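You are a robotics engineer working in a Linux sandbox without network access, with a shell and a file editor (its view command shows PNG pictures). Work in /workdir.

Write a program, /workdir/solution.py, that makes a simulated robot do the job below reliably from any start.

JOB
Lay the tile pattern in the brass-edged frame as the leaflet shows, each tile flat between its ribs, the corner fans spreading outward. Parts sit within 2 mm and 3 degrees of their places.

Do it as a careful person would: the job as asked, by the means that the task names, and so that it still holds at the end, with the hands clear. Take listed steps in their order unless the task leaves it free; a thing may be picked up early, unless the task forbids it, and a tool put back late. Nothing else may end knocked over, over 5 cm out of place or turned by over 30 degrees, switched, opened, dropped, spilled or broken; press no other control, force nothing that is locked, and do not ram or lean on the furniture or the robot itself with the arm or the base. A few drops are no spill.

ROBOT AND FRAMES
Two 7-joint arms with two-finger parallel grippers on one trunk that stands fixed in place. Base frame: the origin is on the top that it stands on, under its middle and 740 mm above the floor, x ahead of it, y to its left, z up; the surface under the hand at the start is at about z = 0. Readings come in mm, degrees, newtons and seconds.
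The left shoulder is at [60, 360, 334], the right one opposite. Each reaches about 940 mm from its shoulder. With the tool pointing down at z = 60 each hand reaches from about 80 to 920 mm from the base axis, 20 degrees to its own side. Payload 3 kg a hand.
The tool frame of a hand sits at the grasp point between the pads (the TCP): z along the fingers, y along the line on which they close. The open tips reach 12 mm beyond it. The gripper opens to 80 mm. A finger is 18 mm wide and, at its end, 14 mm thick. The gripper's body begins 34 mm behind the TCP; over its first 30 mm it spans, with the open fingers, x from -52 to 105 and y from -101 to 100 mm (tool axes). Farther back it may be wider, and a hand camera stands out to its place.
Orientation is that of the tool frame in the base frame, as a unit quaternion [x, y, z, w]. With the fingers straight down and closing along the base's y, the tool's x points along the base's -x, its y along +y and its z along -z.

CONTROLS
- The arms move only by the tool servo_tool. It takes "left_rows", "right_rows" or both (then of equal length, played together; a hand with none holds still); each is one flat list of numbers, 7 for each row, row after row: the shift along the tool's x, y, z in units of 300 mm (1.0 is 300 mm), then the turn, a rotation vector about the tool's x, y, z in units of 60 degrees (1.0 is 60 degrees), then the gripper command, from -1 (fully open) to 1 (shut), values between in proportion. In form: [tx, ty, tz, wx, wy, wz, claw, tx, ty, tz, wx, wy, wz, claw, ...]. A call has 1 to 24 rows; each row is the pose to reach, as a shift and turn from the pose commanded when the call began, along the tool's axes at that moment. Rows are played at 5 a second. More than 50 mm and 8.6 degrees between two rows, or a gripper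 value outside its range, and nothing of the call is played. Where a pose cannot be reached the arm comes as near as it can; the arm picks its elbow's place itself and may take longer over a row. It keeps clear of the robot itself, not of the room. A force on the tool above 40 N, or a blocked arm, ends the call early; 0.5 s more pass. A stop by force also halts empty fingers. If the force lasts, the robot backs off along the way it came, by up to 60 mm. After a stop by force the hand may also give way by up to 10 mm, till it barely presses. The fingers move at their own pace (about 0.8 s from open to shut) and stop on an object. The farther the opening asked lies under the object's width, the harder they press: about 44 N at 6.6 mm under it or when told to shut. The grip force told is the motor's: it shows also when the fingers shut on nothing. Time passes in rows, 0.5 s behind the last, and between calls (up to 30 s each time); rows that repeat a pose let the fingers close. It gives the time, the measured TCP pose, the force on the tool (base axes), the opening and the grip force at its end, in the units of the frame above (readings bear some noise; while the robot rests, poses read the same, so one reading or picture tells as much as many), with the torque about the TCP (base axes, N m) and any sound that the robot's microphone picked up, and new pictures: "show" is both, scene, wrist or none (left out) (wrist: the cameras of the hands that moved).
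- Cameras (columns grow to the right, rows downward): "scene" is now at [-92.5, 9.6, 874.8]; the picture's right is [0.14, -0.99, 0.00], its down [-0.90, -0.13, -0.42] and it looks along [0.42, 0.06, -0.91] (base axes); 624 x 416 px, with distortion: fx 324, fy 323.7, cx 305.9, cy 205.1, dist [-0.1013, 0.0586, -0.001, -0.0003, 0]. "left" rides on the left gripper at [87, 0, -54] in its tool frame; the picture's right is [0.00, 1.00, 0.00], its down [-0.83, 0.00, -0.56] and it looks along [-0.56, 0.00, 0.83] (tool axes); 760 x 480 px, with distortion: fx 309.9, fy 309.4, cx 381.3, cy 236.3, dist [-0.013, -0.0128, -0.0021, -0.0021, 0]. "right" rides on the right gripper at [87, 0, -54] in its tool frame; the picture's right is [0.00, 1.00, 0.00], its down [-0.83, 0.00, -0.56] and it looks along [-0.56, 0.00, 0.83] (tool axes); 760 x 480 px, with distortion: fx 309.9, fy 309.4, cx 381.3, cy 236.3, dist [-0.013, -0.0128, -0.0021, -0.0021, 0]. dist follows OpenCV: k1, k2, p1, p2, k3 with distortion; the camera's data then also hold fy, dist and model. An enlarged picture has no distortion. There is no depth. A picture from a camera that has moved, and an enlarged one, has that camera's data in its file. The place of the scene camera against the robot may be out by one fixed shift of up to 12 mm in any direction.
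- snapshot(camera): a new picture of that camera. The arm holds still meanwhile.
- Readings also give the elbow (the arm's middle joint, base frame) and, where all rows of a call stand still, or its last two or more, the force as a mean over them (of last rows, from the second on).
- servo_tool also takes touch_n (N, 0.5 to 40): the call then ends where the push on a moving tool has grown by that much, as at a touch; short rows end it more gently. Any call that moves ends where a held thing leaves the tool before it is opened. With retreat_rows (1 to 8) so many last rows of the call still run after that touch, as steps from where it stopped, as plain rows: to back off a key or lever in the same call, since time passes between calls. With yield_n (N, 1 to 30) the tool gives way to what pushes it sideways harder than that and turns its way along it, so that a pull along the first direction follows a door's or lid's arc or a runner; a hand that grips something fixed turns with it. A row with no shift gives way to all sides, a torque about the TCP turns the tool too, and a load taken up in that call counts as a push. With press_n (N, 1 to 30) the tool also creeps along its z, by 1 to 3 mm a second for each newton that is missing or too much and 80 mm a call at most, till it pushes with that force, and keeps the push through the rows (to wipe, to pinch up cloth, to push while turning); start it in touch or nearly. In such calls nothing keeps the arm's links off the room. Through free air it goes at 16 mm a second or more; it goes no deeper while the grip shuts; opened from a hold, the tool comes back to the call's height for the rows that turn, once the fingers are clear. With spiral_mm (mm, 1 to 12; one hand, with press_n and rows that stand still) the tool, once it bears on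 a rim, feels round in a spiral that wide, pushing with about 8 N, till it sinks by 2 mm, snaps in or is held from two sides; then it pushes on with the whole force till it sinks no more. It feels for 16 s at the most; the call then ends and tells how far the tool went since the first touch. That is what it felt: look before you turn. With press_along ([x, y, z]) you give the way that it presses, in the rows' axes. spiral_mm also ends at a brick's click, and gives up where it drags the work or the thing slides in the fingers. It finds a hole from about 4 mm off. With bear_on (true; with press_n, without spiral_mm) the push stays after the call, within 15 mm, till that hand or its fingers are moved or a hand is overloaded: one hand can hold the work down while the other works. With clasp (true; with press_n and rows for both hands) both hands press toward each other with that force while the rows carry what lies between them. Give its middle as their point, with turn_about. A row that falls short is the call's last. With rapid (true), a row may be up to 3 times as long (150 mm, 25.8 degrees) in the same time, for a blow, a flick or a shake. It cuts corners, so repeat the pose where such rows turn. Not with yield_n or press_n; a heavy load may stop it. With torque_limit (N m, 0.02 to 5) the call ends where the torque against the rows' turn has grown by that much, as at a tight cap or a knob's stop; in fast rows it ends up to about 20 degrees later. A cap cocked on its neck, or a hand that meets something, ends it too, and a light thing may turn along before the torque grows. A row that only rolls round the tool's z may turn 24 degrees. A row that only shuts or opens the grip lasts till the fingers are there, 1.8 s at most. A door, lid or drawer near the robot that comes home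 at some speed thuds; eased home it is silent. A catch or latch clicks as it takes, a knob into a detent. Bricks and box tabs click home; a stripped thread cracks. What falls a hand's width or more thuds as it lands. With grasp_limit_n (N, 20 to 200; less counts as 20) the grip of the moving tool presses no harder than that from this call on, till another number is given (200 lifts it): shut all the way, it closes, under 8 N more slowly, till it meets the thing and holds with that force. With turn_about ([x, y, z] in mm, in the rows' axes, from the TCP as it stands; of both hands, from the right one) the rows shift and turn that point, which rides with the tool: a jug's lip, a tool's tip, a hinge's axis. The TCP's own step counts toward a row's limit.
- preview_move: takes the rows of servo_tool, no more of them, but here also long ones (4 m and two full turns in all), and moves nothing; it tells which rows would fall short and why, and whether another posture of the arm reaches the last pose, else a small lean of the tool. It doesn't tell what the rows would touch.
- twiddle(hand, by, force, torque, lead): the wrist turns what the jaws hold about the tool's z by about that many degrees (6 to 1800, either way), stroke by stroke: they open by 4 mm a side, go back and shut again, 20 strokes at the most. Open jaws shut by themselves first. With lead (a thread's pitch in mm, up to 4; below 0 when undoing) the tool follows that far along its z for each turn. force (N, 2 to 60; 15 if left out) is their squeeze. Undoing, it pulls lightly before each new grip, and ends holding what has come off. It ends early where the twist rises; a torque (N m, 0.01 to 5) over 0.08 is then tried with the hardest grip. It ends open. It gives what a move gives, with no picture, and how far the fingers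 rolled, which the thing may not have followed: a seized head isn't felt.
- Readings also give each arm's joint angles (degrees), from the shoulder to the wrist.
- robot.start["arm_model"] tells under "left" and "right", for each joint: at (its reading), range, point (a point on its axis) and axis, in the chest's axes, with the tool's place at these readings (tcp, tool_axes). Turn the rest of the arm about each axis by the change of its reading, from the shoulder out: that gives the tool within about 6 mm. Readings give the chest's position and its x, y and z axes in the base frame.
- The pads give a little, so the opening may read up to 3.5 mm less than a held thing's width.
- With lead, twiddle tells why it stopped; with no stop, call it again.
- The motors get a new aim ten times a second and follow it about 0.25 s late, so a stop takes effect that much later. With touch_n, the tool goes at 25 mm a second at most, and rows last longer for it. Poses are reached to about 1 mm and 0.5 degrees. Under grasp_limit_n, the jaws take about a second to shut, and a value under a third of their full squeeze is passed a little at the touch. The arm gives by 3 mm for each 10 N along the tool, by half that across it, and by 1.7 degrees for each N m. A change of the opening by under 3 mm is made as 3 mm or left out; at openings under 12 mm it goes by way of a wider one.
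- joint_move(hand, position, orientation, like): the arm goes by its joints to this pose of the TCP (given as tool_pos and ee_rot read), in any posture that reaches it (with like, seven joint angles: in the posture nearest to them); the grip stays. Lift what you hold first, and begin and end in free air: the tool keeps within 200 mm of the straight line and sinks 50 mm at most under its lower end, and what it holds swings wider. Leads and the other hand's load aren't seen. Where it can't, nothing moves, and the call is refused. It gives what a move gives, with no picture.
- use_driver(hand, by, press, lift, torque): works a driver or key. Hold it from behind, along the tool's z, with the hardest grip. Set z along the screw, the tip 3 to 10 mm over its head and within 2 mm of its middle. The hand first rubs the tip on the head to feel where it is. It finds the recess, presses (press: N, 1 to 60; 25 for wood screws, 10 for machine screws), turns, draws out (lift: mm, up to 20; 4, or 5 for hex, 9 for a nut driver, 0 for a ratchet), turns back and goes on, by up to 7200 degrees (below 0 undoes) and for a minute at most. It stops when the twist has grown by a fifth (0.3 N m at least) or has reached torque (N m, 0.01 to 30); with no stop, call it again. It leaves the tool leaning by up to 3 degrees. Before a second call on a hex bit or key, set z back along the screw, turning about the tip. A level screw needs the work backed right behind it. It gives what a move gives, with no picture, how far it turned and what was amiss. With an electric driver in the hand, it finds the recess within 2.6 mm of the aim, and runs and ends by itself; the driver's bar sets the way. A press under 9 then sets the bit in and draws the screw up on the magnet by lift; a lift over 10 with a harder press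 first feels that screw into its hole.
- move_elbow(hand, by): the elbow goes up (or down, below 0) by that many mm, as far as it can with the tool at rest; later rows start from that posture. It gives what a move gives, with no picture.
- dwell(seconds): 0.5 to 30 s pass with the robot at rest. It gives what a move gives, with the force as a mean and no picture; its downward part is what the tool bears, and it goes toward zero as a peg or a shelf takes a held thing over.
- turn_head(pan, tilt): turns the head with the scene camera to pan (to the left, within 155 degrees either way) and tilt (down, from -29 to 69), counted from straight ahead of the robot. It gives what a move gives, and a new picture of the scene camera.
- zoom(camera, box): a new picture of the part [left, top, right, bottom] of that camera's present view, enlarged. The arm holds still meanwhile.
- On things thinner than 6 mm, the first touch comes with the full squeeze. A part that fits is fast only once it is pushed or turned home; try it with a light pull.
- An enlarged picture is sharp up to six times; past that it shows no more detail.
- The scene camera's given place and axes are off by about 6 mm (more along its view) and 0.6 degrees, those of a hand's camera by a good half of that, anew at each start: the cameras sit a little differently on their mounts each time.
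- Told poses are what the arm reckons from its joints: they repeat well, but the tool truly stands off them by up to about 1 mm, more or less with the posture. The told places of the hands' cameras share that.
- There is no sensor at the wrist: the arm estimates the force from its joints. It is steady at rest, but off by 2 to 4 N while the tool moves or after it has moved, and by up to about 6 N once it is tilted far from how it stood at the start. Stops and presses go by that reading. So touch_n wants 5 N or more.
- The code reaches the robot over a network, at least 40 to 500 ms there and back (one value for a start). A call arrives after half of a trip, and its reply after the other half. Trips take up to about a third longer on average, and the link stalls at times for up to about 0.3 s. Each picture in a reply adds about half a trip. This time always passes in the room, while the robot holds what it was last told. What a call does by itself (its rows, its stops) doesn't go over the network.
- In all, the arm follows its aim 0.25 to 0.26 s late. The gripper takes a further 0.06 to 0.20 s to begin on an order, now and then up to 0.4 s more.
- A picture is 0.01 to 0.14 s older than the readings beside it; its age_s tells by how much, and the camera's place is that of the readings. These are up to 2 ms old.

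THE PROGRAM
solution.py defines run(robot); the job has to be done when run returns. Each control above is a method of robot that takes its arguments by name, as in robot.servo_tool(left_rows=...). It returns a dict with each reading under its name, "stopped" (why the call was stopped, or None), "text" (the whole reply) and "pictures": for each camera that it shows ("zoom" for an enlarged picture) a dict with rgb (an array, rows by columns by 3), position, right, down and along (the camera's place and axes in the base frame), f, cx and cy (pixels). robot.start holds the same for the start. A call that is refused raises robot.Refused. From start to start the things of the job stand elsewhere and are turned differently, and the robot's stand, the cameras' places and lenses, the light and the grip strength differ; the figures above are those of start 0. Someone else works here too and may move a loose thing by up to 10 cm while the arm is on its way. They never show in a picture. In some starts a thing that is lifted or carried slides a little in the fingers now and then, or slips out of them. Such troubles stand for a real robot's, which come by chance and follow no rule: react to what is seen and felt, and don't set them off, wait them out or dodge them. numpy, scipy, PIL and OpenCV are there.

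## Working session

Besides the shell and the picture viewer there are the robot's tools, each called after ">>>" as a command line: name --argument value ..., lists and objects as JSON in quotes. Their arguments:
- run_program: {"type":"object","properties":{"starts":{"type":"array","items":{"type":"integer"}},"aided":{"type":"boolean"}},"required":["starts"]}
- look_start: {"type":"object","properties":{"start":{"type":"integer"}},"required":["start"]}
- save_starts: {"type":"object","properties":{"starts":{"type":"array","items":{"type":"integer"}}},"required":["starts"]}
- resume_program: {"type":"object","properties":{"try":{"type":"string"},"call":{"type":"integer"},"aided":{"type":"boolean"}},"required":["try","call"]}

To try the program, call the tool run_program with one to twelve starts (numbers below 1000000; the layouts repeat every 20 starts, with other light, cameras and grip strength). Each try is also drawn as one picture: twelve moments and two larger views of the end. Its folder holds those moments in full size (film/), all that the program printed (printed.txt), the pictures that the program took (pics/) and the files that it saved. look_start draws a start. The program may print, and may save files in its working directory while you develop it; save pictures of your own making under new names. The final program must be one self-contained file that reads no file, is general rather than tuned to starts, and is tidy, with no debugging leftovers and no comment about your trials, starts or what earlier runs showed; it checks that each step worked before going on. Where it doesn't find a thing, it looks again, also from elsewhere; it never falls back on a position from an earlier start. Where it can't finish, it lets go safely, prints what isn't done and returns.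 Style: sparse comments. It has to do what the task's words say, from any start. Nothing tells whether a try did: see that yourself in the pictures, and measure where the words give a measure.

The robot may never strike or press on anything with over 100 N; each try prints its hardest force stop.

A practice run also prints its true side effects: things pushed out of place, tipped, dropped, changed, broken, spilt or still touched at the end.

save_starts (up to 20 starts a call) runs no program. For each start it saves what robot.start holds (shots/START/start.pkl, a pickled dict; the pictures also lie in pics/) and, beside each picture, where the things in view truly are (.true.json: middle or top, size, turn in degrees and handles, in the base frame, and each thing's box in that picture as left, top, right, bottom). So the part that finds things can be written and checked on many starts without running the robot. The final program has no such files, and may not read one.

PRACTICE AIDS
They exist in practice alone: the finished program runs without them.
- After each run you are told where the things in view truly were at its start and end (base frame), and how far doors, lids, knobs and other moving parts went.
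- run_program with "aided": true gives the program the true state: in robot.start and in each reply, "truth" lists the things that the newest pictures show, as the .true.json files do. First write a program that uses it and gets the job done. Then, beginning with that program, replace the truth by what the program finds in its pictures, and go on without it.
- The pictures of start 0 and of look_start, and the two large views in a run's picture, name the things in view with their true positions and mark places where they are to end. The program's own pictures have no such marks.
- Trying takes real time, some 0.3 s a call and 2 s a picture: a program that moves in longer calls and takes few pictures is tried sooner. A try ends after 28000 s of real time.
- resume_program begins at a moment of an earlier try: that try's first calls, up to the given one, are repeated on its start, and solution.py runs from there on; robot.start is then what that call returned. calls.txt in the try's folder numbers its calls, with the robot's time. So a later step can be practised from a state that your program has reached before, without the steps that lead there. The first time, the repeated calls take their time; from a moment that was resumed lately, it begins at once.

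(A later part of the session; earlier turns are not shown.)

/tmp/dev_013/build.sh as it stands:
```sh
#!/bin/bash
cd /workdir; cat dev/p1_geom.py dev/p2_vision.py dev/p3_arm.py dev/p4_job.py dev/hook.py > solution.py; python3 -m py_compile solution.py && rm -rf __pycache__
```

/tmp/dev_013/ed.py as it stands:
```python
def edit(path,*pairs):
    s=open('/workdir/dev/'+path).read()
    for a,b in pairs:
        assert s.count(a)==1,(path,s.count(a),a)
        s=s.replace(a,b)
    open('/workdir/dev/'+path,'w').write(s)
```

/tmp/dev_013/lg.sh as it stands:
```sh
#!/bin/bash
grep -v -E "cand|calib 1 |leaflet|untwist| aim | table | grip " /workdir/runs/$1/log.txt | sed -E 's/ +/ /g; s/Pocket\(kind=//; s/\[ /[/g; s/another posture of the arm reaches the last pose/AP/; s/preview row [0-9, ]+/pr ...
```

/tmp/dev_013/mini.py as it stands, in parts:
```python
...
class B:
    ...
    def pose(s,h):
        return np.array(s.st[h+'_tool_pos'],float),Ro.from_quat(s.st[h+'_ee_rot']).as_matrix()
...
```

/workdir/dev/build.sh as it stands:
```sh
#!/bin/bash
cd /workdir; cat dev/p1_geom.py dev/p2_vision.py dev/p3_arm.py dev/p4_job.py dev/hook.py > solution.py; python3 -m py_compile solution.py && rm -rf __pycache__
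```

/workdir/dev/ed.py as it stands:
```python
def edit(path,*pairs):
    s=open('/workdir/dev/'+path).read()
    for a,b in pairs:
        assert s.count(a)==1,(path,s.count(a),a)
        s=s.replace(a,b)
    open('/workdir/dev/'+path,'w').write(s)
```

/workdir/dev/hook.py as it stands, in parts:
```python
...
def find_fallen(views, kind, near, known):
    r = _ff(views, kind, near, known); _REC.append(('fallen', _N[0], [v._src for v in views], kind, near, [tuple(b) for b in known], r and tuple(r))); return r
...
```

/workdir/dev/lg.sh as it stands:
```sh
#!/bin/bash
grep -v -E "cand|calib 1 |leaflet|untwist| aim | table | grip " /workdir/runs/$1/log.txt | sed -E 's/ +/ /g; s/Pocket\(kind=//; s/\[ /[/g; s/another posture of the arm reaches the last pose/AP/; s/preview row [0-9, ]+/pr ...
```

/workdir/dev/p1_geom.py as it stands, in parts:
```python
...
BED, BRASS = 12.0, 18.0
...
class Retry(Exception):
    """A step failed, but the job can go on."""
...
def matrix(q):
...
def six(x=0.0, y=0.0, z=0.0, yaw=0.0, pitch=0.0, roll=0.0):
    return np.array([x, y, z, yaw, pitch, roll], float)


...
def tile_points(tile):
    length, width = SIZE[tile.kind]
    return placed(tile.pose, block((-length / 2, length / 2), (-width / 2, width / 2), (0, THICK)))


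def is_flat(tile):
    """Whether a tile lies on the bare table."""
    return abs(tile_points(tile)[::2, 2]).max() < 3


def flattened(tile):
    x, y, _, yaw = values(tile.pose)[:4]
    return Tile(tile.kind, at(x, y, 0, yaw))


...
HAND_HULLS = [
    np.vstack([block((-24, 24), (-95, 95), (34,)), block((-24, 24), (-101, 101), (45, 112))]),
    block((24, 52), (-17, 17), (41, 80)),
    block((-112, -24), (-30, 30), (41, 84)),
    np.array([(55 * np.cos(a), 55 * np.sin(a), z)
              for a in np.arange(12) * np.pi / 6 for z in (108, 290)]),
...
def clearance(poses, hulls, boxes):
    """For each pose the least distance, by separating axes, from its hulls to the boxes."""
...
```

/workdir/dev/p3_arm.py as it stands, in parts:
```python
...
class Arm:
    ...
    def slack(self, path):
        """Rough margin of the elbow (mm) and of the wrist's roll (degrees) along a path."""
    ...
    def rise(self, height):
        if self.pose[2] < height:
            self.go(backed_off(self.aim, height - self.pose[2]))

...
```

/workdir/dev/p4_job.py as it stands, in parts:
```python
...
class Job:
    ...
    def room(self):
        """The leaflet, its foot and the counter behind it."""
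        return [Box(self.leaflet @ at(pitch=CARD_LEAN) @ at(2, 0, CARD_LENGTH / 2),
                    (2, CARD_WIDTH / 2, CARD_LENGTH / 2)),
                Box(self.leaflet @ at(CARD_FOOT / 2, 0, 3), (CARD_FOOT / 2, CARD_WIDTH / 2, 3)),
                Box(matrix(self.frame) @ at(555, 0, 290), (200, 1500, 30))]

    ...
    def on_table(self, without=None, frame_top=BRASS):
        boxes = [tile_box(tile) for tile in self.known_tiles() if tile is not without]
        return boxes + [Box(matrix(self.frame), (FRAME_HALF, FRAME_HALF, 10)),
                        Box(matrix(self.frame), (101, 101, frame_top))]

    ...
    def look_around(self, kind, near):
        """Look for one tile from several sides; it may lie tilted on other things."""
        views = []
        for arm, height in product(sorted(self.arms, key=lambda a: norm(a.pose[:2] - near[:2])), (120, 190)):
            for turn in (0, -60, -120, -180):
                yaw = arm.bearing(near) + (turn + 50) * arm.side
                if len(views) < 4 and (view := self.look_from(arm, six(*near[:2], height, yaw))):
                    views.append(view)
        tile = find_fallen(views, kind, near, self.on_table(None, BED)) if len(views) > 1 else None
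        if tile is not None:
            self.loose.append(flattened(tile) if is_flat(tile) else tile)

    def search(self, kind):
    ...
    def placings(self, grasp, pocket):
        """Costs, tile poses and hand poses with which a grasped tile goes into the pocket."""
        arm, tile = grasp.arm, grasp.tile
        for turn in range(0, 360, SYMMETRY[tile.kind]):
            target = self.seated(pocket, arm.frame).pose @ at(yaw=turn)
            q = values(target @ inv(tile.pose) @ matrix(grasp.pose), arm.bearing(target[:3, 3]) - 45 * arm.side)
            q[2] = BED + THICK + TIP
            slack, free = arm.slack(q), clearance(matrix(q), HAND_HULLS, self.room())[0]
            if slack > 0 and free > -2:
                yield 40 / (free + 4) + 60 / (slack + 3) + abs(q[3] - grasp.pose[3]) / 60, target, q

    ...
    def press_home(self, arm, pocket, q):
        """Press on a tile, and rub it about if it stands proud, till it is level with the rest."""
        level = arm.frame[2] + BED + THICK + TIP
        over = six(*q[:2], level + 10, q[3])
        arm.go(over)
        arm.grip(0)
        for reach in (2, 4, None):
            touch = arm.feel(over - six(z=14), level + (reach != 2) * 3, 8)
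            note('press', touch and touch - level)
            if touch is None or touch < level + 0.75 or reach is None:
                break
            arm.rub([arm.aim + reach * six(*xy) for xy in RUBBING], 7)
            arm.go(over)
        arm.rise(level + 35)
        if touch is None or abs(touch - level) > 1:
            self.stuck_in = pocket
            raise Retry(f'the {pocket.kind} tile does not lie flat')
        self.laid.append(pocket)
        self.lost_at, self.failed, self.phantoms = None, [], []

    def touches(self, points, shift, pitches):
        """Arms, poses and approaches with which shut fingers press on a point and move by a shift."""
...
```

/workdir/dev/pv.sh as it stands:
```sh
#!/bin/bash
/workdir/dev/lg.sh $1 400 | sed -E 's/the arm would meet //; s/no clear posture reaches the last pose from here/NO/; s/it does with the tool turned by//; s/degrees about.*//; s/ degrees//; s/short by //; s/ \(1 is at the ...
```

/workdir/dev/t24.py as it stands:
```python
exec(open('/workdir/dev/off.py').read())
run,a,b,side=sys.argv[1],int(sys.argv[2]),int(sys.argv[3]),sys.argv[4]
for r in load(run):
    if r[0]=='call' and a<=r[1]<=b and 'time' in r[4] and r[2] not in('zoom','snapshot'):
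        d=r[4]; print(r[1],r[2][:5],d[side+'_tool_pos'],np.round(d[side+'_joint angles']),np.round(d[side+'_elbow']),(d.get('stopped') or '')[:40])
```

```bash
cd /workdir; dev/pv.sh 019_start1 170 | grep -v -E " (held|hover|down|press|posture) " | sed -n '/^397 PLAN/,$p' | head -70; grep STOP runs/019_start1/log.txt | cut -c1-250; cat dev/t14.py
```

```text
397 PLAN 'border', x=0, y=-82, yaw=0) left [389.93 581.18 15.3 27.81 0. 0. ] 0.07 11.47
401 STOP stopped in row 14 (left hand): the force on the tool passed its limit at 40 N (the readings are from after the stop); the commanded pose is now the measured one
419 PLAN 'border', x=82, y=0, yaw=90) left [234.91 -183.03 15.3 -6.15 0. 0. ] -89.93 15.42
441 PLAN 'border', x=0, y=82, yaw=0) left [338.96 490.36 15.3 12.57 0. 0. ] 0.07 23.65
464 RETRY the left arm stopped: the arm fell short
466 preview(row 1: the robot's body; 73.0 mm and 17.0; AP)
467 preview(row 1: joint 4 at its end; 66.0 mm and 0.0; AP)
470 unwind left 0.0 11
485 fallen border [304.48 232.06 11.53 0.49 0.47 -1.26] 1.19 0.59 1.0
487 INPLACE 'border', x=0, y=82, yaw=0) right [305.11 231.82 36.4 150. 0. 0. ]
494 PLAN 'border', x=-82, y=0, yaw=90) right [343.32 -265.05 15.3 170.29 0. 0. ] 90.03 34.28
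500 RETRY something is in the way of the fingers
504 unwind right 0.0 44
525 fallen border [322.58 -260.95 -0.74 -9.43 0.09 2.73] 1.14 0.56 0.97
529 unwind left 5.43 73
544 PLAN 'border', x=-82, y=0, yaw=90) right [343.63 -264.45 15.3 -9.43 0. 0. ] 90.03 33.94
548 STOP stopped in row 12 (right hand): the force on the tool passed its limit at 40 N (the readings are from after the stop); the commanded pose is now the measured one
569 PLAN 'corner', x=-82, y=82, yaw=90) right [315.1 -107.62 15.3 71.63 0. 0. ] 90.03 9.69
590 PLAN 'corner', x=-82, y=-82, yaw=180) right [341.93 -53.61 15.3 23.16 0. 0. ] 0.03 11.27
612 unwind right 0.0 10
616 PLAN 'corner', x=82, y=-82, yaw=270) left [485.84 461.26 15.3 -29.99 0. 0. ] 0.07 19.63
640 unwind left 0.0 16
645 RELAY corner right [451.09 -118.4 16.68 86.02 -10. -0. ] [365. -25.18 16.68 86.02 -10. -0. ] 20.57
664 PLAN 'corner', x=82, y=82, yaw=0) right [364.68 -25.02 15.3 -3.76 0. 0. ] 0.03 12.78
686 unwind right 0.0 23
691 inspect 'flower', x=0, y=0, yaw=0) 1
691 inspect 'green', x=44, y=-22, yaw=90) 1.0
691 inspect 'green', x=-44, y=22, yaw=90) 1.0
691 inspect 'cream', x=22, y=44, yaw=0) 1.0
691 inspect 'cream', x=-22, y=-44, yaw=0) 1.0
691 inspect 'border', x=82, y=0, yaw=90) 1.0
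691 inspect 'border', x=-82, y=0, yaw=90) 1.0
691 inspect 'border', x=0, y=82, yaw=0) 1.0
691 inspect 'border', x=0, y=-82, yaw=0) 1.0
691 inspect 'corner', x=82, y=82, yaw=0) 0.89
691 inspect 'corner', x=-82, y=82, yaw=90) 0.84
691 inspect 'corner', x=-82, y=-82, yaw=180) 0.94
691 inspect 'corner', x=82, y=-82, yaw=270) 0.91
691 END cpu 76.96
401   STOP stopped in row 14 (left hand): the force on the tool passed its limit at 40 N (the readings are from after the stop); the commanded pose is now the measured one
548   STOP stopped in row 12 (right hand): the force on the tool passed its limit at 40 N (the readings are from after the stop); the commanded pose is now the measured one
exec(open('/workdir/dev/off.py').read())
def show(run,a,b):
    for r in load(run):
        if r[0]=='call' and a<=r[1]<=b:
            d=r[4]
            if 'time' not in d: print(r[1],r[2]); continue
            s=[k for k in('left','right') if k+'_tool_pos' in d]
            s=min(s,key=lambda k:d[k+'_tool_pos'][2])
            print(r[1],r[2],{k:v for k,v in r[3].items() if k not in('show','box','camera')},d['time'],s,d[s+'_tool_pos'],'F',d.get(s+'_force'),'gap',d[s+'_finger_gap'],d[s+'_grip_force'],(d.get('stopped') or '')[:70])
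if __name__=='__main__': show(sys.argv[1],int(sys.argv[2]),int(sys.argv[3]))
```

```bash
cd /workdir/dev; python3 t14.py 019_start1 397 406; python3 t14.py 019_start1 455 468;  python3 t24.py 019_start1 455 468 left; python3 t14.py 019_start1 494 503;  python3 t14.py 019_start1 545 552; grep -E "^(49[4-9]|500|54[4-9]|55[0-2]) " ../runs/019_start1/log.txt | cut -c1-150
```

```text
397 preview_move
398 servo_tool {} 678.0 left [388.9, 581.7, 77.6] F [-2.2, 1.3, 1.4] gap 37.5 0.1 
399 zoom
400 servo_tool {'touch_n': 15} 681.8 left [389.2, 580.3, 35.9] F [-1.3, 1.1, 2.6] gap 37.5 0.0 
401 servo_tool {'touch_n': 6.0} 685.3 left [389.4, 580.3, 12.6] F [-0.4, 1.2, 1.4] gap 37.5 0.0 stopped in row 14 (left hand): the force on the tool passed its limit 
402 servo_tool {'touch_n': 15} 686.8 left [389.5, 580.5, 15.5] F [-1.4, 0.7, 0.3] gap 37.5 0.0 
403 servo_tool {} 689.0 left [389.5, 580.6, 15.5] F [-1.4, 1.1, 0.7] gap 27.6 26.1 
404 zoom
405 servo_tool {} 691.5 left [388.8, 579.9, 53.5] F [0.0, 0.7, 1.1] gap 27.6 26.6 
406 preview_move
455 servo_tool {} 782.8 left [326.4, 232.0, 39.2] F [-0.8, 1.7, -0.1] gap 27.6 26.1 
456 servo_tool {} 784.2 left [327.4, 230.9, 39.8] F [0.3, 1.8, -0.5] gap 27.6 26.2 
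457 servo_tool {} 785.6 left [327.4, 232.1, 39.9] F [-1.7, 1.6, 0.2] gap 27.6 26.3 
458 servo_tool {'touch_n': 6.0} 788.1 left [326.8, 232.2, 36.7] F [-1.3, 1.8, 1.9] gap 27.6 25.6 stopped in row 7 (left hand): the force on the tool changed by as much
459 servo_tool {} 790.0 left [326.8, 232.1, 36.8] F [-1.0, 1.3, 0.9] gap 35.6 0.1 
460 servo_tool {} 791.4 left [326.8, 232.1, 46.0] F [-1.4, 2.1, -0.3] gap 35.6 0.1 
461 servo_tool {} 793.2 left [305.5, 231.0, 46.6] F [-0.4, 1.1, 1.4] gap 35.6 0.0 
462 servo_tool {} 795.5 left [305.5, 231.0, 46.3] F [-0.5, 1.1, 1.4] gap 0.0 20.6 
463 servo_tool {'touch_n': 8} 798.5 left [304.9, 231.9, 36.3] F [-1.5, 0.6, 2.5] gap 0.0 20.3 stopped in row 10 (left hand): the force on the tool changed by as muc
464 servo_tool {} 800.0 left [306.0, 231.4, 55.5] F [-1.3, 1.8, -0.7] gap 0.0 20.2 
465 servo_tool {} 801.2 left [305.9, 231.4, 56.7] F [-0.2, 2.1, 0.0] gap 0.0 20.0 
466 preview_move
467 preview_move
468 preview_move
455 servo [326.4, 232.0, 39.2] [ 24.  10.  -1. 172.  -8.  -1.  31.] [183. 306. 632.] 
456 servo [327.4, 230.9, 39.8] [ 24.   9.  -0. 172.  -8.  -1.  31.] [182. 307. 632.] 
457 servo [327.4, 232.1, 39.9] [ 22.   9.   1. 171.  -8.  -0.  31.] [183. 309. 632.] 
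458 servo [326.8, 232.2, 36.7] [ 22.  10.   1. 171.  -8.  -1.  31.] [187. 306. 630.] stopped in row 7 (left hand): the force 
459 servo [326.8, 232.1, 36.8] [ 24.  10.  -1. 171.  -7.  -1.  31.] [186. 305. 630.] 
460 servo [326.8, 232.1, 46.0] [ 22.   7.   1. 172.  -7.   1.  31.] [173. 312. 637.] 
461 servo [305.5, 231.0, 46.6] [ 17.   7.  -1. 173. -41.   0.  57.] [176. 326. 637.] 
462 servo [305.5, 231.0, 46.3] [ 17.   7.  -1. 173. -41.   0.  57.] [176. 326. 637.] 
463 servo [304.9, 231.9, 36.3] [ 26.  11. -11. 171. -47.  -3.  62.] [191. 314. 630.] stopped in row 10 (left hand): the force
464 servo [306.0, 231.4, 55.5] [ -1.   4.  18. 174. -37.   3.  53.] [162. 337. 643.] 
465 servo [305.9, 231.4, 56.7] [ -3.   4.  20. 174. -34.   3.  51.] [159. 336. 644.] 
494 preview_move
495 servo_tool {} 855.8 right [342.2, -265.4, 77.2] F [1.9, 0.4, 0.7] gap 38.1 0.0 
496 zoom
497 servo_tool {'touch_n': 15} 860.4 right [343.1, -265.6, 35.1] F [1.0, 1.2, 1.4] gap 38.1 0.0 
498 servo_tool {'touch_n': 6.0} 862.4 right [343.5, -264.5, 22.8] F [0.8, 0.9, 2.2] gap 38.1 0.0 
499 servo_tool {'touch_n': 6.0} 864.0 right [343.7, -264.4, 19.5] F [0.9, 0.3, 2.0] gap 38.1 0.1 
500 servo_tool {'touch_n': 6.0} 865.8 right [344.7, -263.8, 16.6] F [0.6, 0.7, 2.3] gap 38.1 0.0 
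501 servo_tool {} 867.5 right [345.0, -263.5, 61.3] F [0.6, 2.3, 0.4] gap 38.1 0.0 
502 preview_move
503 servo_tool {} 873.2 right [381.3, -486.1, 89.1] F [0.0, 2.4, 2.2] gap 38.1 0.1 
545 servo_tool {} 953.8 right [343.7, -264.1, 79.0] F [-0.3, 1.4, 1.0] gap 38.1 0.0 
546 zoom
547 servo_tool {'touch_n': 15} 957.8 right [343.7, -264.0, 34.7] F [0.3, 0.3, 1.5] gap 38.1 0.0 
548 servo_tool {'touch_n': 6.0} 961.1 right [343.8, -263.6, 12.3] F [-1.5, 0.3, 3.3] gap 38.1 0.3 stopped in row 12 (right hand): the force on the tool passed its limit
549 servo_tool {'touch_n': 15} 962.5 right [343.9, -264.7, 15.6] F [-0.6, 1.4, 0.2] gap 38.1 0.0 
550 servo_tool {} 964.6 right [343.9, -264.7, 15.5] F [-0.6, 1.2, -0.1] gap 27.6 25.8 
551 zoom
552 servo_tool {} 967.0 right [343.5, -265.3, 53.1] F [0.5, 0.5, -0.4] gap 27.6 25.7 
494 PLAN Pocket(kind='border', x=-82, y=0, yaw=90) right [ 343.32 -265.05   15.3   170.29    0.      0.  ] 90.03 34.28
496 hover border [ 0.33  0.34 -0.19  0.59  0.    0.  ] 0.63
500 table 4.49
500 RETRY something is in the way of the fingers
544 PLAN Pocket(kind='border', x=-82, y=0, yaw=90) right [ 343.63 -264.45   15.3    -9.43    0.      0.  ] 90.03 33.94
546 hover border [ 0.09 -0.42 -0.73  0.07  0.    0.  ] 0.71
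548   STOP stopped in row 12 (right hand): the force on the tool passed its limit at 40 N (the readings are from after the stop); the commanded pose i
548 table 0.73
550 grip 27.6 [-21.58   0.   -15.46   0.     0.1    0.  ]
551 held [-21.44  -0.32 -15.98   0.18   0.1    0.  ] 0.68
```

```bash
cd /workdir; cat runs/01[4-9]_*/log.txt | grep -E "^[0-9]+ table " | awk '{print $3}' | grep -v None | python3 -c "
import sys,numpy as np
v=np.array([float(x) for x in sys.stdin]); print(len(v),np.percentile(v,[0,1,5,25,50,75,95,99,100]))"
for f in runs/01[4-9]_*/log.txt; do grep -A1 "STOP.*40 N" $f | grep -v STOP | grep -v "^--" | awk '{print $2}'; done | sort | uniq -c; cat runs/01[4-9]_*/log.txt | awk '{print $2}' | grep -E "^(table|down|press|bed)$" | sort | uniq -c; grep -h STOP runs/01[4-9]_*/log.txt | grep -v "40 N" | cut -c1-200 | head
```

```text
244 [-0.2    -0.19   -0.09    0.13    0.36    0.57    0.92    1.0942  4.49  ]
      1 bed
      3 fallen
     13 press
      8 table
     38 bed
    190 down
    245 press
    244 table
396   STOP stopped in row 4 (right hand): the held thing left the tool; the commanded pose is now the measured one
106   STOP stopped in row 3 (left hand): the held thing left the tool; the commanded pose is now the measured one
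619   STOP stopped in row 5 (left hand): the held thing left the tool; the commanded pose is now the measured one
```

```bash
cd /workdir/dev; python3 - <<'E'
from ed import edit
edit('p4_job.py',
('''        arm.rise(level + 35)
        if touch is None or abs(touch - level) > 1:
            self.stuck_in = pocket
            raise Retry(f'the {pocket.kind} tile does not lie flat')
        self.laid.append(pocket)
        self.lost_at, self.failed, self.phantoms = None, [], []
''','''        if touch is None or abs(touch - level) > 1:
            self.stuck_in = pocket
            raise Retry(f'the {pocket.kind} tile does not lie flat')
        self.laid.append(pocket)
        self.lost_at, self.failed, self.phantoms = None, [], []
        arm.rise(level + 35)
'''),
('''            slack, free = arm.slack(q), clearance(matrix(q), HAND_HULLS, self.room())[0]
''','''            slack = arm.slack([q, six(*target[:2, 3], q[2] + 35, q[3])])
            free = clearance(matrix(q), HAND_HULLS, self.room())[0]
'''))
E
./build.sh
```

```text
(no output)
```

>>> run_program --starts '[22,25,26,27,28,29,31,35,37,39]'

```text
start 22: the program ran to its end; ended at 769 s after 502 calls; force stops 0; side effects: none; picture: runs/020_start22/film.png
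truly, at the start (base frame, mm): flower tile middle [431.0, 372.0, 6.0], turned -116.0 degrees; oblong tile middle [246.0, 368.0, 6.0], turned -111.0 degrees; border tile middle [394.0, 454.0, 6.0], turned -3.0 degrees; corner tile middle [492.0, -24.0, 6.0], turned -59.0 degrees; oblong tile middle [364.0, -58.0, 6.0], turned -94.0 degrees; border tile middle [318.0, 566.0, 6.0], turned 29.0 degrees; corner tile middle [546.0, -102.0, 6.0], turned 35.0 degrees; oblong tile middle [429.0, -57.0, 6.0], turned -91.0 degrees; border tile middle [402.0, -169.0, 6.0], turned -10.0 degrees; corner tile middle [544.0, 449.0, 6.0], turned 179.0 degrees; oblong tile middle [342.0, 358.0, 6.0], turned -110.0 degrees; border tile middle [390.0, -252.0, 6.0], turned 19.0 degrees; corner tile middle [525.0, -153.0, 6.0], turned -89.0 degrees; leaflet middle [654.0, 150.0, 133.0], turned -90.0 degrees
truly, at the end (base frame, mm): flower tile middle [406.0, 150.0, 18.0], turned -90.0 degrees; oblong tile middle [362.0, 172.0, 18.0], turned -90.0 degrees; border tile middle [323.0, 149.0, 18.0], turned -90.0 degrees; corner tile middle [323.0, 233.0, 18.0], turned 90.0 degrees; oblong tile middle [383.0, 107.0, 18.0], turned 0.0 degrees; border tile middle [488.0, 149.0, 18.0], turned -90.0 degrees; corner tile middle [487.0, 232.0, 18.0], turned 1.0 degrees; oblong tile middle [448.0, 127.0, 18.0], turned -90.0 degrees; border tile middle [405.0, 232.0, 18.0], turned 0.0 degrees; corner tile middle [322.0, 67.0, 18.0], turned 180.0 degrees; oblong tile middle [427.0, 194.0, 18.0], turned -180.0 degrees; border tile middle [405.0, 68.0, 18.0], turned 0.0 degrees; corner tile middle [486.0, 68.0, 18.0], turned -91.0 degrees
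Trying again: the cream tile is not where it was

start 25: the program ran to its end; ended at 662 s after 446 calls; force stops 2, the hardest at 40 N; side effects: none; picture: runs/020_start25/film.png
truly, at the start (base frame, mm): flower tile middle [499.0, 225.0, 6.0], turned 139.0 degrees; oblong tile middle [256.0, 283.0, 6.0], turned -58.0 degrees; border tile middle [391.0, 387.0, 6.0], turned -5.0 degrees; corner tile middle [470.0, -172.0, 6.0], turned -77.0 degrees; oblong tile middle [245.0, -148.0, 6.0], turned -90.0 degrees; border tile middle [339.0, 453.0, 6.0], turned -2.0 degrees; corner tile middle [515.0, -221.0, 6.0], turned 9.0 degrees; oblong tile middle [333.0, -186.0, 6.0], turned -116.0 degrees; border tile middle [392.0, -271.0, 6.0], turned 8.0 degrees; corner tile middle [475.0, 310.0, 6.0], turned -72.0 degrees; oblong tile middle [409.0, 238.0, 6.0], turned -97.0 degrees; border tile middle [448.0, -371.0, 6.0], turned 7.0 degrees; corner tile middle [608.0, -276.0, 6.0], turned 45.0 degrees; leaflet middle [651.0, 22.0, 133.0], turned -90.0 degrees
truly, at the end (base frame, mm): flower tile middle [405.0, 50.0, 18.0], turned 90.0 degrees; oblong tile middle [448.0, 27.0, 18.0], turned -90.0 degrees; border tile middle [405.0, 132.0, 18.0], turned 0.0 degrees; corner tile middle [323.0, 132.0, 18.0], turned 91.0 degrees; oblong tile middle [383.0, 7.0, 18.0], turned 0.0 degrees; border tile middle [487.0, 50.0, 18.0], turned -90.0 degrees; corner tile middle [487.0, 132.0, 18.0], turned 0.0 degrees; oblong tile middle [362.0, 72.0, 18.0], turned -90.0 degrees; border tile middle [323.0, 50.0, 18.0], turned 90.0 degrees; corner tile middle [487.0, -32.0, 18.0], turned -90.0 degrees; oblong tile middle [427.0, 93.0, 18.0],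 turned 0.0 degrees; border tile middle [406.0, -32.0, 18.0], turned 0.0 degrees; corner tile middle [323.0, -32.0, 18.0], turned -178.0 degrees
Trying again: something is in the way of the fingers

start 26: the program ran to its end; ended at 640 s after 419 calls; force stops 0; side effects: none; picture: runs/020_start26/film.png
truly, at the start (base frame, mm): flower tile middle [477.0, 226.0, 6.0], turned -84.0 degrees; oblong tile middle [240.0, 179.0, 6.0], turned -85.0 degrees; border tile middle [408.0, 363.0, 6.0], turned 2.0 degrees; corner tile middle [446.0, -184.0, 6.0], turned 15.0 degrees; oblong tile middle [229.0, -139.0, 6.0], turned -127.0 degrees; border tile middle [458.0, 483.0, 6.0], turned -22.0 degrees; corner tile middle [515.0, -226.0, 6.0], turned -3.0 degrees; oblong tile middle [351.0, -148.0, 6.0], turned -110.0 degrees; border tile middle [373.0, -265.0, 6.0], turned -2.0 degrees; corner tile middle [588.0, 333.0, 6.0], turned -60.0 degrees; oblong tile middle [378.0, 250.0, 6.0], turned -104.0 degrees; border tile middle [409.0, -322.0, 6.0], turned 6.0 degrees; corner tile middle [519.0, -277.0, 6.0], turned 88.0 degrees; leaflet middle [647.0, 45.0, 133.0], turned -90.0 degrees
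truly, at the end (base frame, mm): flower tile middle [405.0, 50.0, 18.0], turned -90.0 degrees; oblong tile middle [448.0, 28.0, 18.0], turned -90.0 degrees; border tile middle [405.0, 132.0, 18.0], turned 0.0 degrees; corner tile middle [487.0, 132.0, 18.0], turned 1.0 degrees; oblong tile middle [383.0, 7.0, 18.0], turned -180.0 degrees; border tile middle [404.0, -32.0, 18.0], turned 0.0 degrees; corner tile middle [487.0, -32.0, 18.0], turned -90.0 degrees; oblong tile middle [361.0, 73.0, 18.0], turned -89.0 degrees; border tile middle [323.0, 51.0, 18.0], turned 90.0 degrees; corner tile middle [323.0, -32.0, 18.0], turned -180.0 degrees; oblong tile middle [427.0, 94.0, 18.0], turned -180.0 degrees; border tile middle [487.0, 51.0, 18.0], turned 90.0 degrees; corner tile middle [324.0, 132.0, 18.0], turned 91.0 degrees

start 27: the program ran to its end; ended at 964 s after 572 calls; force stops 0; side effects: none; picture: runs/020_start27/film.png
truly, at the start (base frame, mm): flower tile middle [470.0, 115.0, 6.0], turned 77.0 degrees; oblong tile middle [246.0, 71.0, 6.0], turned -99.0 degrees; border tile middle [411.0, 299.0, 6.0], turned 1.0 degrees; corner tile middle [493.0, -222.0, 6.0], turned -15.0 degrees; oblong tile middle [217.0, -244.0, 6.0], turned -101.0 degrees; border tile middle [479.0, 358.0, 6.0], turned -11.0 degrees; corner tile middle [596.0, -310.0, 6.0], turned -94.0 degrees; oblong tile middle [426.0, -280.0, 6.0], turned -77.0 degrees; border tile middle [286.0, -361.0, 6.0], turned -16.0 degrees; corner tile middle [572.0, 216.0, 6.0], turned -89.0 degrees; oblong tile middle [410.0, 203.0, 6.0], turned -102.0 degrees; border tile middle [352.0, -456.0, 6.0], turned -27.0 degrees; corner tile middle [660.0, -318.0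, 6.0], turned 68.0 degrees; leaflet middle [654.0, -50.0, 133.0], turned -90.0 degrees
truly, at the end (base frame, mm): flower tile middle [405.0, -51.0, 18.0], turned 89.0 degrees; oblong tile middle [448.0, -72.0, 18.0], turned -90.0 degrees; border tile middle [406.0, 31.0, 18.0], turned 0.0 degrees; corner tile middle [487.0, 33.0, 18.0], turned 0.0 degrees; oblong tile middle [427.0, -7.0, 18.0], turned -180.0 degrees; border tile middle [405.0, -132.0, 18.0], turned 0.0 degrees; corner tile middle [323.0, -132.0, 18.0], turned 180.0 degrees; oblong tile middle [361.0, -28.0, 18.0], turned -89.0 degrees; border tile middle [487.0, -49.0, 18.0], turned -90.0 degrees; corner tile middle [488.0, -131.0, 18.0], turned -90.0 degrees; oblong tile middle [383.0, -94.0, 18.0], turned -180.0 degrees; border tile middle [323.0, -49.0, 18.0], turned -90.0 degrees; corner tile middle [323.0, 32.0, 18.0], turned 90.0 degrees
Trying again: the left arm stopped: stopped in row 5 (left hand): the held thing left the tool; the commanded pose is now the measured one

start 28: the program ran to its end; ended at 632 s after 450 calls; force stops 1, the hardest at 40 N; side effects: none; picture: runs/020_start28/film.png
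truly, at the start (base frame, mm): flower tile middle [436.0, 227.0, 6.0], turned -60.0 degrees; oblong tile middle [259.0, 224.0, 6.0], turned -104.0 degrees; border tile middle [422.0, 366.0, 6.0], turned 161.0 degrees; corner tile middle [513.0, -114.0, 6.0], turned -106.0 degrees; oblong tile middle [358.0, -198.0, 6.0], turned -77.0 degrees; border tile middle [494.0, 472.0, 6.0], turned 40.0 degrees; corner tile middle [547.0, -216.0, 6.0], turned 52.0 degrees; oblong tile middle [433.0, -161.0, 6.0], turned -77.0 degrees; border tile middle [409.0, -292.0, 6.0], turned -10.0 degrees; corner tile middle [537.0, 383.0, 6.0], turned 83.0 degrees; oblong tile middle [338.0, 238.0, 6.0], turned -106.0 degrees; border tile middle [360.0, -395.0, 6.0], turned -19.0 degrees; corner tile middle [604.0, -250.0, 6.0], turned 84.0 degrees; leaflet middle [654.0, 50.0, 133.0], turned -90.0 degrees
truly, at the end (base frame, mm): flower tile middle [405.0, 50.0, 18.0], turned -90.0 degrees; oblong tile middle [448.0, 28.0, 18.0], turned -90.0 degrees; border tile middle [406.0, 132.0, 18.0], turned -180.0 degrees; corner tile middle [487.0, -31.0, 18.0], turned -90.0 degrees; oblong tile middle [383.0, 7.0, 18.0], turned 0.0 degrees; border tile middle [323.0, 51.0, 18.0], turned 90.0 degrees; corner tile middle [487.0, 132.0, 18.0], turned 0.0 degrees; oblong tile middle [362.0, 72.0, 18.0], turned -90.0 degrees; border tile middle [405.0, -32.0, 18.0], turned 0.0 degrees; corner tile middle [322.0, 133.0, 18.0], turned 90.0 degrees; oblong tile middle [428.0, 93.0, 18.0], turned -180.0 degrees; border tile middle [487.0, 50.0, 18.0], turned -90.0 degrees; corner tile middle [323.0, -33.0, 18.0], turned 179.0 degrees
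Trying again: the left arm stopped: stopped in row 3 (left hand): the held thing left the tool; the commanded pose is now the measured one

start 29: the program ran to its end; ended at 715 s after 491 calls; force stops 1, the hardest at 40 N; side effects: none; picture: runs/020_start29/film.png
truly, at the start (base frame, mm): flower tile middle [507.0, 268.0, 6.0], turned -85.0 degrees; oblong tile middle [278.0, 324.0, 6.0], turned -82.0 degrees; border tile middle [399.0, 427.0, 6.0], turned 2.0 degrees; corner tile middle [497.0, -62.0, 6.0], turned -90.0 degrees; oblong tile middle [229.0, -59.0, 6.0], turned -127.0 degrees; border tile middle [367.0, 500.0, 6.0], turned 7.0 degrees; corner tile middle [478.0, -223.0, 6.0], turned -13.0 degrees; oblong tile middle [428.0, -104.0, 6.0], turned -103.0 degrees; border tile middle [377.0, -214.0, 6.0], turned 3.0 degrees; corner tile middle [555.0, 351.0, 6.0], turned -78.0 degrees; oblong tile middle [417.0, 290.0, 6.0], turned -114.0 degrees; border tile middle [321.0, -266.0, 6.0], turned -3.0 degrees; corner tile middle [530.0, -243.0, 6.0], turned 117.0 degrees; leaflet middle [654.0, 100.0, 133.0], turned -90.0 degrees
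truly, at the end (base frame, mm): flower tile middle [405.0, 100.0, 18.0], turned -90.0 degrees; oblong tile middle [449.0, 77.0, 18.0], turned -90.0 degrees; border tile middle [406.0, 18.0, 18.0], turned 0.0 degrees; corner tile middle [487.0, 181.0, 18.0], turned 0.0 degrees; oblong tile middle [383.0, 57.0, 18.0], turned -180.0 degrees; border tile middle [405.0, 181.0, 18.0], turned 0.0 degrees; corner tile middle [487.0, 17.0, 18.0], turned -90.0 degrees; oblong tile middle [362.0, 123.0, 18.0], turned -90.0 degrees; border tile middle [323.0, 100.0, 18.0], turned 89.0 degrees; corner tile middle [322.0, 17.0, 18.0], turned -180.0 degrees; oblong tile middle [427.0, 144.0, 18.0], turned 0.0 degrees; border tile middle [488.0, 100.0, 18.0], turned 90.0 degrees; corner tile middle [324.0, 183.0, 18.0], turned 90.0 degrees
Trying again: the cream tile is not where it was

start 31: the program ran to its end; ended at 760 s after 448 calls; force stops 0; side effects: none; picture: runs/020_start31/film.png
truly, at the start (base frame, mm): flower tile middle [483.0, 200.0, 6.0], turned -173.0 degrees; oblong tile middle [292.0, 177.0, 6.0], turned -74.0 degrees; border tile middle [485.0, 342.0, 6.0], turned -2.0 degrees; corner tile middle [499.0, -191.0, 6.0], turned -95.0 degrees; oblong tile middle [290.0, -201.0, 6.0], turned -77.0 degrees; border tile middle [290.0, 360.0, 6.0], turned -34.0 degrees; corner tile middle [514.0, -289.0, 6.0], turned 5.0 degrees; oblong tile middle [441.0, -252.0, 6.0], turned -81.0 degrees; border tile middle [379.0, -340.0, 6.0], turned -8.0 degrees; corner tile middle [478.0, 267.0, 6.0], turned -101.0 degrees; oblong tile middle [416.0, 226.0, 6.0], turned -93.0 degrees; border tile middle [522.0, -422.0, 6.0], turned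 8.0 degrees; corner tile middle [605.0, -289.0, 6.0], turned 97.0 degrees; leaflet middle [643.0, 1.0, 133.0], turned -88.0 degrees
truly, at the end (base frame, mm): flower tile middle [405.0, -1.0, 18.0], turned -180.0 degrees; oblong tile middle [361.0, 23.0, 18.0], turned -90.0 degrees; border tile middle [322.0, -1.0, 18.0], turned -90.0 degrees; corner tile middle [323.0, -81.0, 18.0], turned 180.0 degrees; oblong tile middle [428.0, 43.0, 18.0], turned 0.0 degrees; border tile middle [488.0, 0.0, 18.0], turned -90.0 degrees; corner tile middle [324.0, 82.0, 18.0], turned 90.0 degrees; oblong tile middle [449.0, -22.0, 18.0], turned -90.0 degrees; border tile middle [406.0, -82.0, 18.0], turned 0.0 degrees; corner tile middle [488.0, -83.0, 18.0], turned -90.0 degrees; oblong tile middle [382.0, -43.0, 18.0], turned -180.0 degrees; border tile middle [405.0, 83.0, 18.0], turned 0.0 degrees; corner tile middle [487.0, 82.0, 18.0], turned 0.0 degrees

start 35: the program ran to its end; ended at 725 s after 448 calls; force stops 0; side effects: none; picture: runs/020_start35/film.png
truly, at the start (base frame, mm): flower tile middle [507.0, 264.0, 6.0], turned -97.0 degrees; oblong tile middle [268.0, 260.0, 6.0], turned -73.0 degrees; border tile middle [358.0, 369.0, 6.0], turned -4.0 degrees; corner tile middle [465.0, -141.0, 6.0], turned -119.0 degrees; oblong tile middle [222.0, -146.0, 6.0], turned 41.0 degrees; border tile middle [518.0, 427.0, 6.0], turned -168.0 degrees; corner tile middle [588.0, -229.0, 6.0], turned -6.0 degrees; oblong tile middle [371.0, -167.0, 6.0], turned -77.0 degrees; border tile middle [430.0, -288.0, 6.0], turned -2.0 degrees; corner tile middle [445.0, 277.0, 6.0], turned -76.0 degrees; oblong tile middle [370.0, 247.0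, 6.0], turned -120.0 degrees; border tile middle [459.0, -394.0, 6.0], turned -31.0 degrees; corner tile middle [567.0, -325.0, 6.0], turned 97.0 degrees; leaflet middle [654.0, 50.0, 133.0], turned -90.0 degrees
truly, at the end (base frame, mm): flower tile middle [405.0, 50.0, 18.0], turned -91.0 degrees; oblong tile middle [448.0, 28.0, 18.0], turned -90.0 degrees; border tile middle [486.0, 50.0, 18.0], turned -90.0 degrees; corner tile middle [323.0, -33.0, 18.0], turned 180.0 degrees; oblong tile middle [427.0, 94.0, 18.0], turned 0.0 degrees; border tile middle [405.0, 132.0, 18.0], turned 180.0 degrees; corner tile middle [488.0, 131.0, 18.0], turned 0.0 degrees; oblong tile middle [362.0, 72.0, 18.0], turned -90.0 degrees; border tile middle [323.0, 50.0, 18.0], turned 90.0 degrees; corner tile middle [487.0, -32.0, 18.0], turned -91.0 degrees; oblong tile middle [383.0, 6.0, 18.0], turned -180.0 degrees; border tile middle [405.0, -32.0, 18.0], turned 0.0 degrees; corner tile middle [323.0, 133.0, 18.0], turned 90.0 degrees
Trying again: the fingers missed the corner tile

start 37: the program ran to its end; ended at 1034 s after 627 calls; force stops 0; side effects: none; picture: runs/020_start37/film.png
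truly, at the start (base frame, mm): flower tile middle [398.0, 238.0, 6.0], turned 89.0 degrees; oblong tile middle [129.0, 217.0, 6.0], turned -85.0 degrees; border tile middle [250.0, 315.0, 6.0], turned -11.0 degrees; corner tile middle [337.0, -188.0, 6.0], turned 85.0 degrees; oblong tile middle [119.0, -154.0, 6.0], turned -120.0 degrees; border tile middle [247.0, 404.0, 6.0], turned 26.0 degrees; corner tile middle [458.0, -272.0, 6.0], turned -75.0 degrees; oblong tile middle [247.0, -213.0, 6.0], turned -57.0 degrees; border tile middle [255.0, -312.0, 6.0], turned 3.0 degrees; corner tile middle [339.0, 179.0, 6.0], turned 149.0 degrees; oblong tile middle [242.0, 200.0, 6.0], turned -89.0 degrees; border tile middle [401.0, -406.0, 6.0], turned -10.0 degrees; corner tile middle [566.0, -244.0, 6.0], turned 94.0 degrees; leaflet middle [554.0, 0.0, 133.0], turned -90.0 degrees
truly, at the end (base frame, mm): flower tile middle [305.0, 0.0, 18.0], turned 90.0 degrees; oblong tile middle [348.0, -22.0, 18.0], turned -90.0 degrees; border tile middle [305.0, 82.0, 18.0], turned 0.0 degrees; corner tile middle [222.0, 83.0, 18.0], turned 90.0 degrees; oblong tile middle [327.0, 44.0, 18.0], turned -180.0 degrees; border tile middle [387.0, 0.0, 18.0], turned -90.0 degrees; corner tile middle [388.0, -82.0, 18.0], turned -90.0 degrees; oblong tile middle [262.0, 22.0, 18.0], turned -90.0 degrees; border tile middle [223.0, -1.0, 18.0], turned 90.0 degrees; corner tile middle [223.0, -83.0, 18.0], turned 180.0 degrees; oblong tile middle [282.0, -43.0, 18.0], turned 0.0 degrees; border tile middle [305.0, -82.0, 18.0], turned 0.0 degrees; corner tile middle [387.0, 82.0, 18.0], turned -1.0 degrees
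Trying again: the left arm stopped: stopped in row 7 (left hand): the held thing left the tool; the commanded pose is now the measured one
Trying again: the left arm stopped: stopped in row 3 (left hand): the held thing left the tool; the commanded pose is now the measured one
Trying again: the fingers missed the corner tile

start 39: the program ran to its end; ended at 713 s after 478 calls; force stops 1, the hardest at 40 N; side effects: none; picture: runs/020_start39/film.png
truly, at the start (base frame, mm): flower tile middle [447.0, 166.0, 6.0], turned -78.0 degrees; oblong tile middle [265.0, 207.0, 6.0], turned 34.0 degrees; border tile middle [315.0, 331.0, 6.0], turned 8.0 degrees; corner tile middle [381.0, -269.0, 6.0], turned -83.0 degrees; oblong tile middle [245.0, -222.0, 6.0], turned -125.0 degrees; border tile middle [362.0, 429.0, 6.0], turned -8.0 degrees; corner tile middle [515.0, -258.0, 6.0], turned -29.0 degrees; oblong tile middle [379.0, -192.0, 6.0], turned -93.0 degrees; border tile middle [284.0, -309.0, 6.0], turned 2.0 degrees; corner tile middle [474.0, 311.0, 6.0], turned -110.0 degrees; oblong tile middle [369.0, 209.0, 6.0], turned -111.0 degrees; border tile middle [328.0, -442.0, 6.0], turned -11.0 degrees; corner tile middle [435.0, -360.0, 6.0], turned 91.0 degrees; leaflet middle [594.0, 23.0, 133.0], turned -89.0 degrees
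truly, at the end (base frame, mm): flower tile middle [355.0, 1.0, 18.0], turned -90.0 degrees; oblong tile middle [399.0, -23.0, 18.0], turned 89.0 degrees; border tile middle [273.0, -1.0, 18.0], turned 89.0 degrees; corner tile middle [436.0, -83.0, 18.0], turned -90.0 degrees; oblong tile middle [376.0, 44.0, 18.0], turned -180.0 degrees; border tile middle [355.0, 81.0, 18.0], turned 0.0 degrees; corner tile middle [437.0, 82.0, 18.0], turned 0.0 degrees; oblong tile middle [312.0, 23.0, 18.0], turned -90.0 degrees; border tile middle [356.0, -83.0, 18.0], turned 0.0 degrees; corner tile middle [274.0, -83.0, 18.0], turned 180.0 degrees; oblong tile middle [333.0, -43.0, 18.0], turned 180.0 degrees; border tile middle [437.0, 0.0, 18.0], turned 89.0 degrees; corner tile middle [272.0, 81.0, 18.0], turned 90.0 degrees
Trying again: the right arm stopped: the arm fell short
Trying again: the corner tile is not where it was
```

```bash
cd /workdir; for s in 25 35 37 39 27 28; do echo "== $s"; dev/lg.sh 020_start$s 150 | grep -v -E " (posture|preview|inspect)" | grep -B4 -A3 RETRY; done
```

```text
== 25
239 unwind left 0.0 11
243 PLAN 'border', x=0, y=-82, yaw=0) right [392.37 -270.29 15.3 7.67 0. 0. ] 0.01 11.01
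245 hover border [-0.61 -0.76 -0.18 0.53 0. 0. ] 0.63
247 STOP stopped in row 6 (right hand): the force on the tool passed its limit at 40 N (the readings are from after the stop); the commanded pose is n
248 RETRY something is in the way of the fingers
261 fallen border [336.84 -266.97 -1.19 7.74 0.19 1.27] 1.13 0.48 0.93
263 PLAN 'border', x=0, y=-82, yaw=0) right [447.78 -370.21 15.3 6.91 0. 0. ] 0.01 9.22
265 hover border [-0.69 -1.01 -0.48 0.32 0. 0. ] 0.6
== 35
362 down 0.0
367 press -0.1
370 PLAN 'corner', x=82, y=82, yaw=0) right [465.53 -140.75 15.3 -28.77 0. 0. ] 90.04 16.45
372 hover corner [0.98 -0.29 -0.04 -0.54 0. 0. ] 0.74
377 RETRY the fingers missed the corner tile
390 fallen corner [437.11 -207.85 -1.63 -121.01 1.75 2.08] 0.99 0.5 0.95
392 PLAN 'corner', x=-82, y=-82, yaw=180) right [437.11 -207.85 15.3 58.99 0. 0. ] 0.04 10.61
394 hover corner [-0.38 -0.93 -0.43 0.44 0. 0. ] 0.69
== 37
112 PLAN 'green', x=-44, y=22, yaw=90) left [247.11 -211.61 15.3 -55.9 0. 0. ] -89.87 25.17
114 hover green [-0.21 0.65 -0.2 -0.52 0. 0. ] 0.56
119 held [0.91 0.08 -15.37 -179.96 0. 0. ] 0.63
122 STOP stopped in row 7 (left hand): the held thing left the tool; the commanded pose is now the measured one
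122 RETRY the left arm stopped: stopped in row 7 (left hand): the held thing left the tool; the commanded pose is now the measured one
136 fallen green [251.63 -124.32 10.74 -65.48 13.48 6.75] 1.12 0.5 1.0
138 PLAN 'green', x=-44, y=22, yaw=90) left [251.47 -128.28 25.52 -65.48 13.48 6.75] -89.87 14.49
140 hover green [-0.89 0.56 0.33 -0.07 0. -0. ] 0.59
--
195 PLAN 'green', x=44, y=-22, yaw=90) left [365.11 275.25 15.3 -85.51 0. 0. ] -89.87 14.61
198 hover green [0.73 -0.48 -0.36 -0.06 0. 0. ] 0.54
203 held [-0.23 -0.01 -15.43 179.8 0.1 -0. ] 0.65
204 STOP stopped in row 3 (left hand): the held thing left the tool; the commanded pose is now the measured one
204 RETRY the left arm stopped: stopped in row 3 (left hand): the held thing left the tool; the commanded pose is now the measured one
218 fallen green [366.17 276.34 -0.77 -85.73 0.11 1.61] 1.29 0.5 1.0
220 PLAN 'green', x=44, y=-22, yaw=90) left [366.17 276.34 15.3 -85.73 0. 0. ] -89.87 12.47
222 hover green [-0.36 0.1 -0.14 -0. 0. 0. ] 0.57
--
523 down -0.2
528 press -0.4
534 PLAN 'corner', x=82, y=-82, yaw=270) right [458.3 -271.51 15.3 16.09 0. 0. ] 0.03 21.51
536 hover corner [0.17 -0.5 -0.58 -0.94 0. 0. ] 0.72
541 RETRY the fingers missed the corner tile
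554 fallen corner [407.4 -245.1 -1.51 -69.53 6.91 -6.23] 1.12 0.5 0.93
556 PLAN 'corner', x=82, y=-82, yaw=270) right [408.31 -247.25 17.75 21.22 6.19 6.96] 0.03 28.33
558 hover corner [0.19 -0.34 -0.07 -2.35 0. 0. ] 0.29
== 39
291 down 0.2
296 press 0.4
299 PLAN 'border', x=82, y=0, yaw=90) right [349.01 -445.57 15.3 169.36 0. 0. ] 90.05 29.98
301 hover border [-0.29 0.33 -0.54 0.28 0. 0. ] 0.57
302 RETRY the right arm stopped: the arm fell short
306 unwind right 7.68 78
333 PLAN 'border', x=82, y=0, yaw=90) right [348.71 -445.75 15.3 -10.69 0. 0. ] 90.05 31.2
335 hover border [0.24 -0.81 -0.35 0.34 0. 0. ] 0.56
--
376 down -0.1
381 press 0.2
384 PLAN 'corner', x=82, y=-82, yaw=270) right [381.78 -267.38 15.3 9.08 0. 0. ] 0.05 10.17
386 hover corner [0.34 -4.25 0.09 0.95 0. 0. ] 0.06
386 RETRY the corner tile is not where it was
398 fallen corner [429.12 -303. -1.73 -82.32 1.22 -0.07] 1.02 0.61 0.94
400 PLAN 'corner', x=82, y=-82, yaw=270) right [429.12 -303. 15.3 7.68 0. 0. ] 0.05 10.41
402 hover corner [-0.3 -0.66 -0.91 0.84 0. 0. ] 0.72
== 27
162 PLAN 'cream', x=-22, y=-44, yaw=0) left [410.62 203.56 15.3 -102.15 0. 0. ] -179.98 13.92
165 hover cream [-0.29 0.17 -0.04 -0.27 0. 0. ] 0.61
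170 held [-0.86 0.51 -15.38 179.71 0.09 -0. ] 0.61
173 STOP stopped in row 5 (left hand): the held thing left the tool; the commanded pose is now the measured one
173 RETRY the left arm stopped: stopped in row 5 (left hand): the held thing left the tool; the commanded pose is now the measured one
188 fallen cream [402.95 129.01 -0.81 61.74 0.14 -1.06] 1.41 0.58 0.99
190 PLAN 'cream', x=-22, y=-44, yaw=0) left [402.95 129.01 15.3 -118.26 0. 0. ] -179.98 11.9
192 hover cream [0.33 -0.27 -0.05 0.02 0. 0. ] 0.61
== 28
259 PLAN 'border', x=-82, y=0, yaw=90) left [495.47 472.96 15.3 -139.95 0. 0. ] -90.03 10.78
261 hover border [-1.51 -0.28 -0.21 -0.02 0. 0. ] 0.5
266 held [-0.52 0.43 -15.85 179.93 0.04 -0. ] 0.62
267 STOP stopped in row 3 (left hand): the held thing left the tool; the commanded pose is now the measured one
267 RETRY the left arm stopped: stopped in row 3 (left hand): the held thing left the tool; the commanded pose is now the measured one
282 fallen border [494.74 470.8 -1.16 40.65 -0.09 -0.8 ] 1.22 0.49 1.0
284 PLAN 'border', x=-82, y=0, yaw=90) left [494.74 470.8 15.3 -139.35 0. 0. ] -90.03 10.77
286 hover border [-0.09 0.19 -0.34 -0.28 0. 0. ] 0.56
```

```bash
cd /workdir/dev; python3 - <<'E'
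from ed import edit
edit('p4_job.py',
('''        tile = find_fallen(views, kind, near, self.on_table(None, BED)) if len(views) > 1 else None
        if tile is not None:
            self.loose.append(flattened(tile) if is_flat(tile) else tile)
''','''        boxes = self.on_table(None, BED)
        tile = find_fallen(views, kind, near, boxes) if len(views) > 1 else None
        if tile is not None:
            unsupported = tile.pose[2, 3] < 3 and clearance(np.eye(4), [tile_points(tile)], boxes)[0] > 3
            self.loose.append(flattened(tile) if unsupported or is_flat(tile) else tile)
'''))
E
./build.sh
```

```text
(no output)
```

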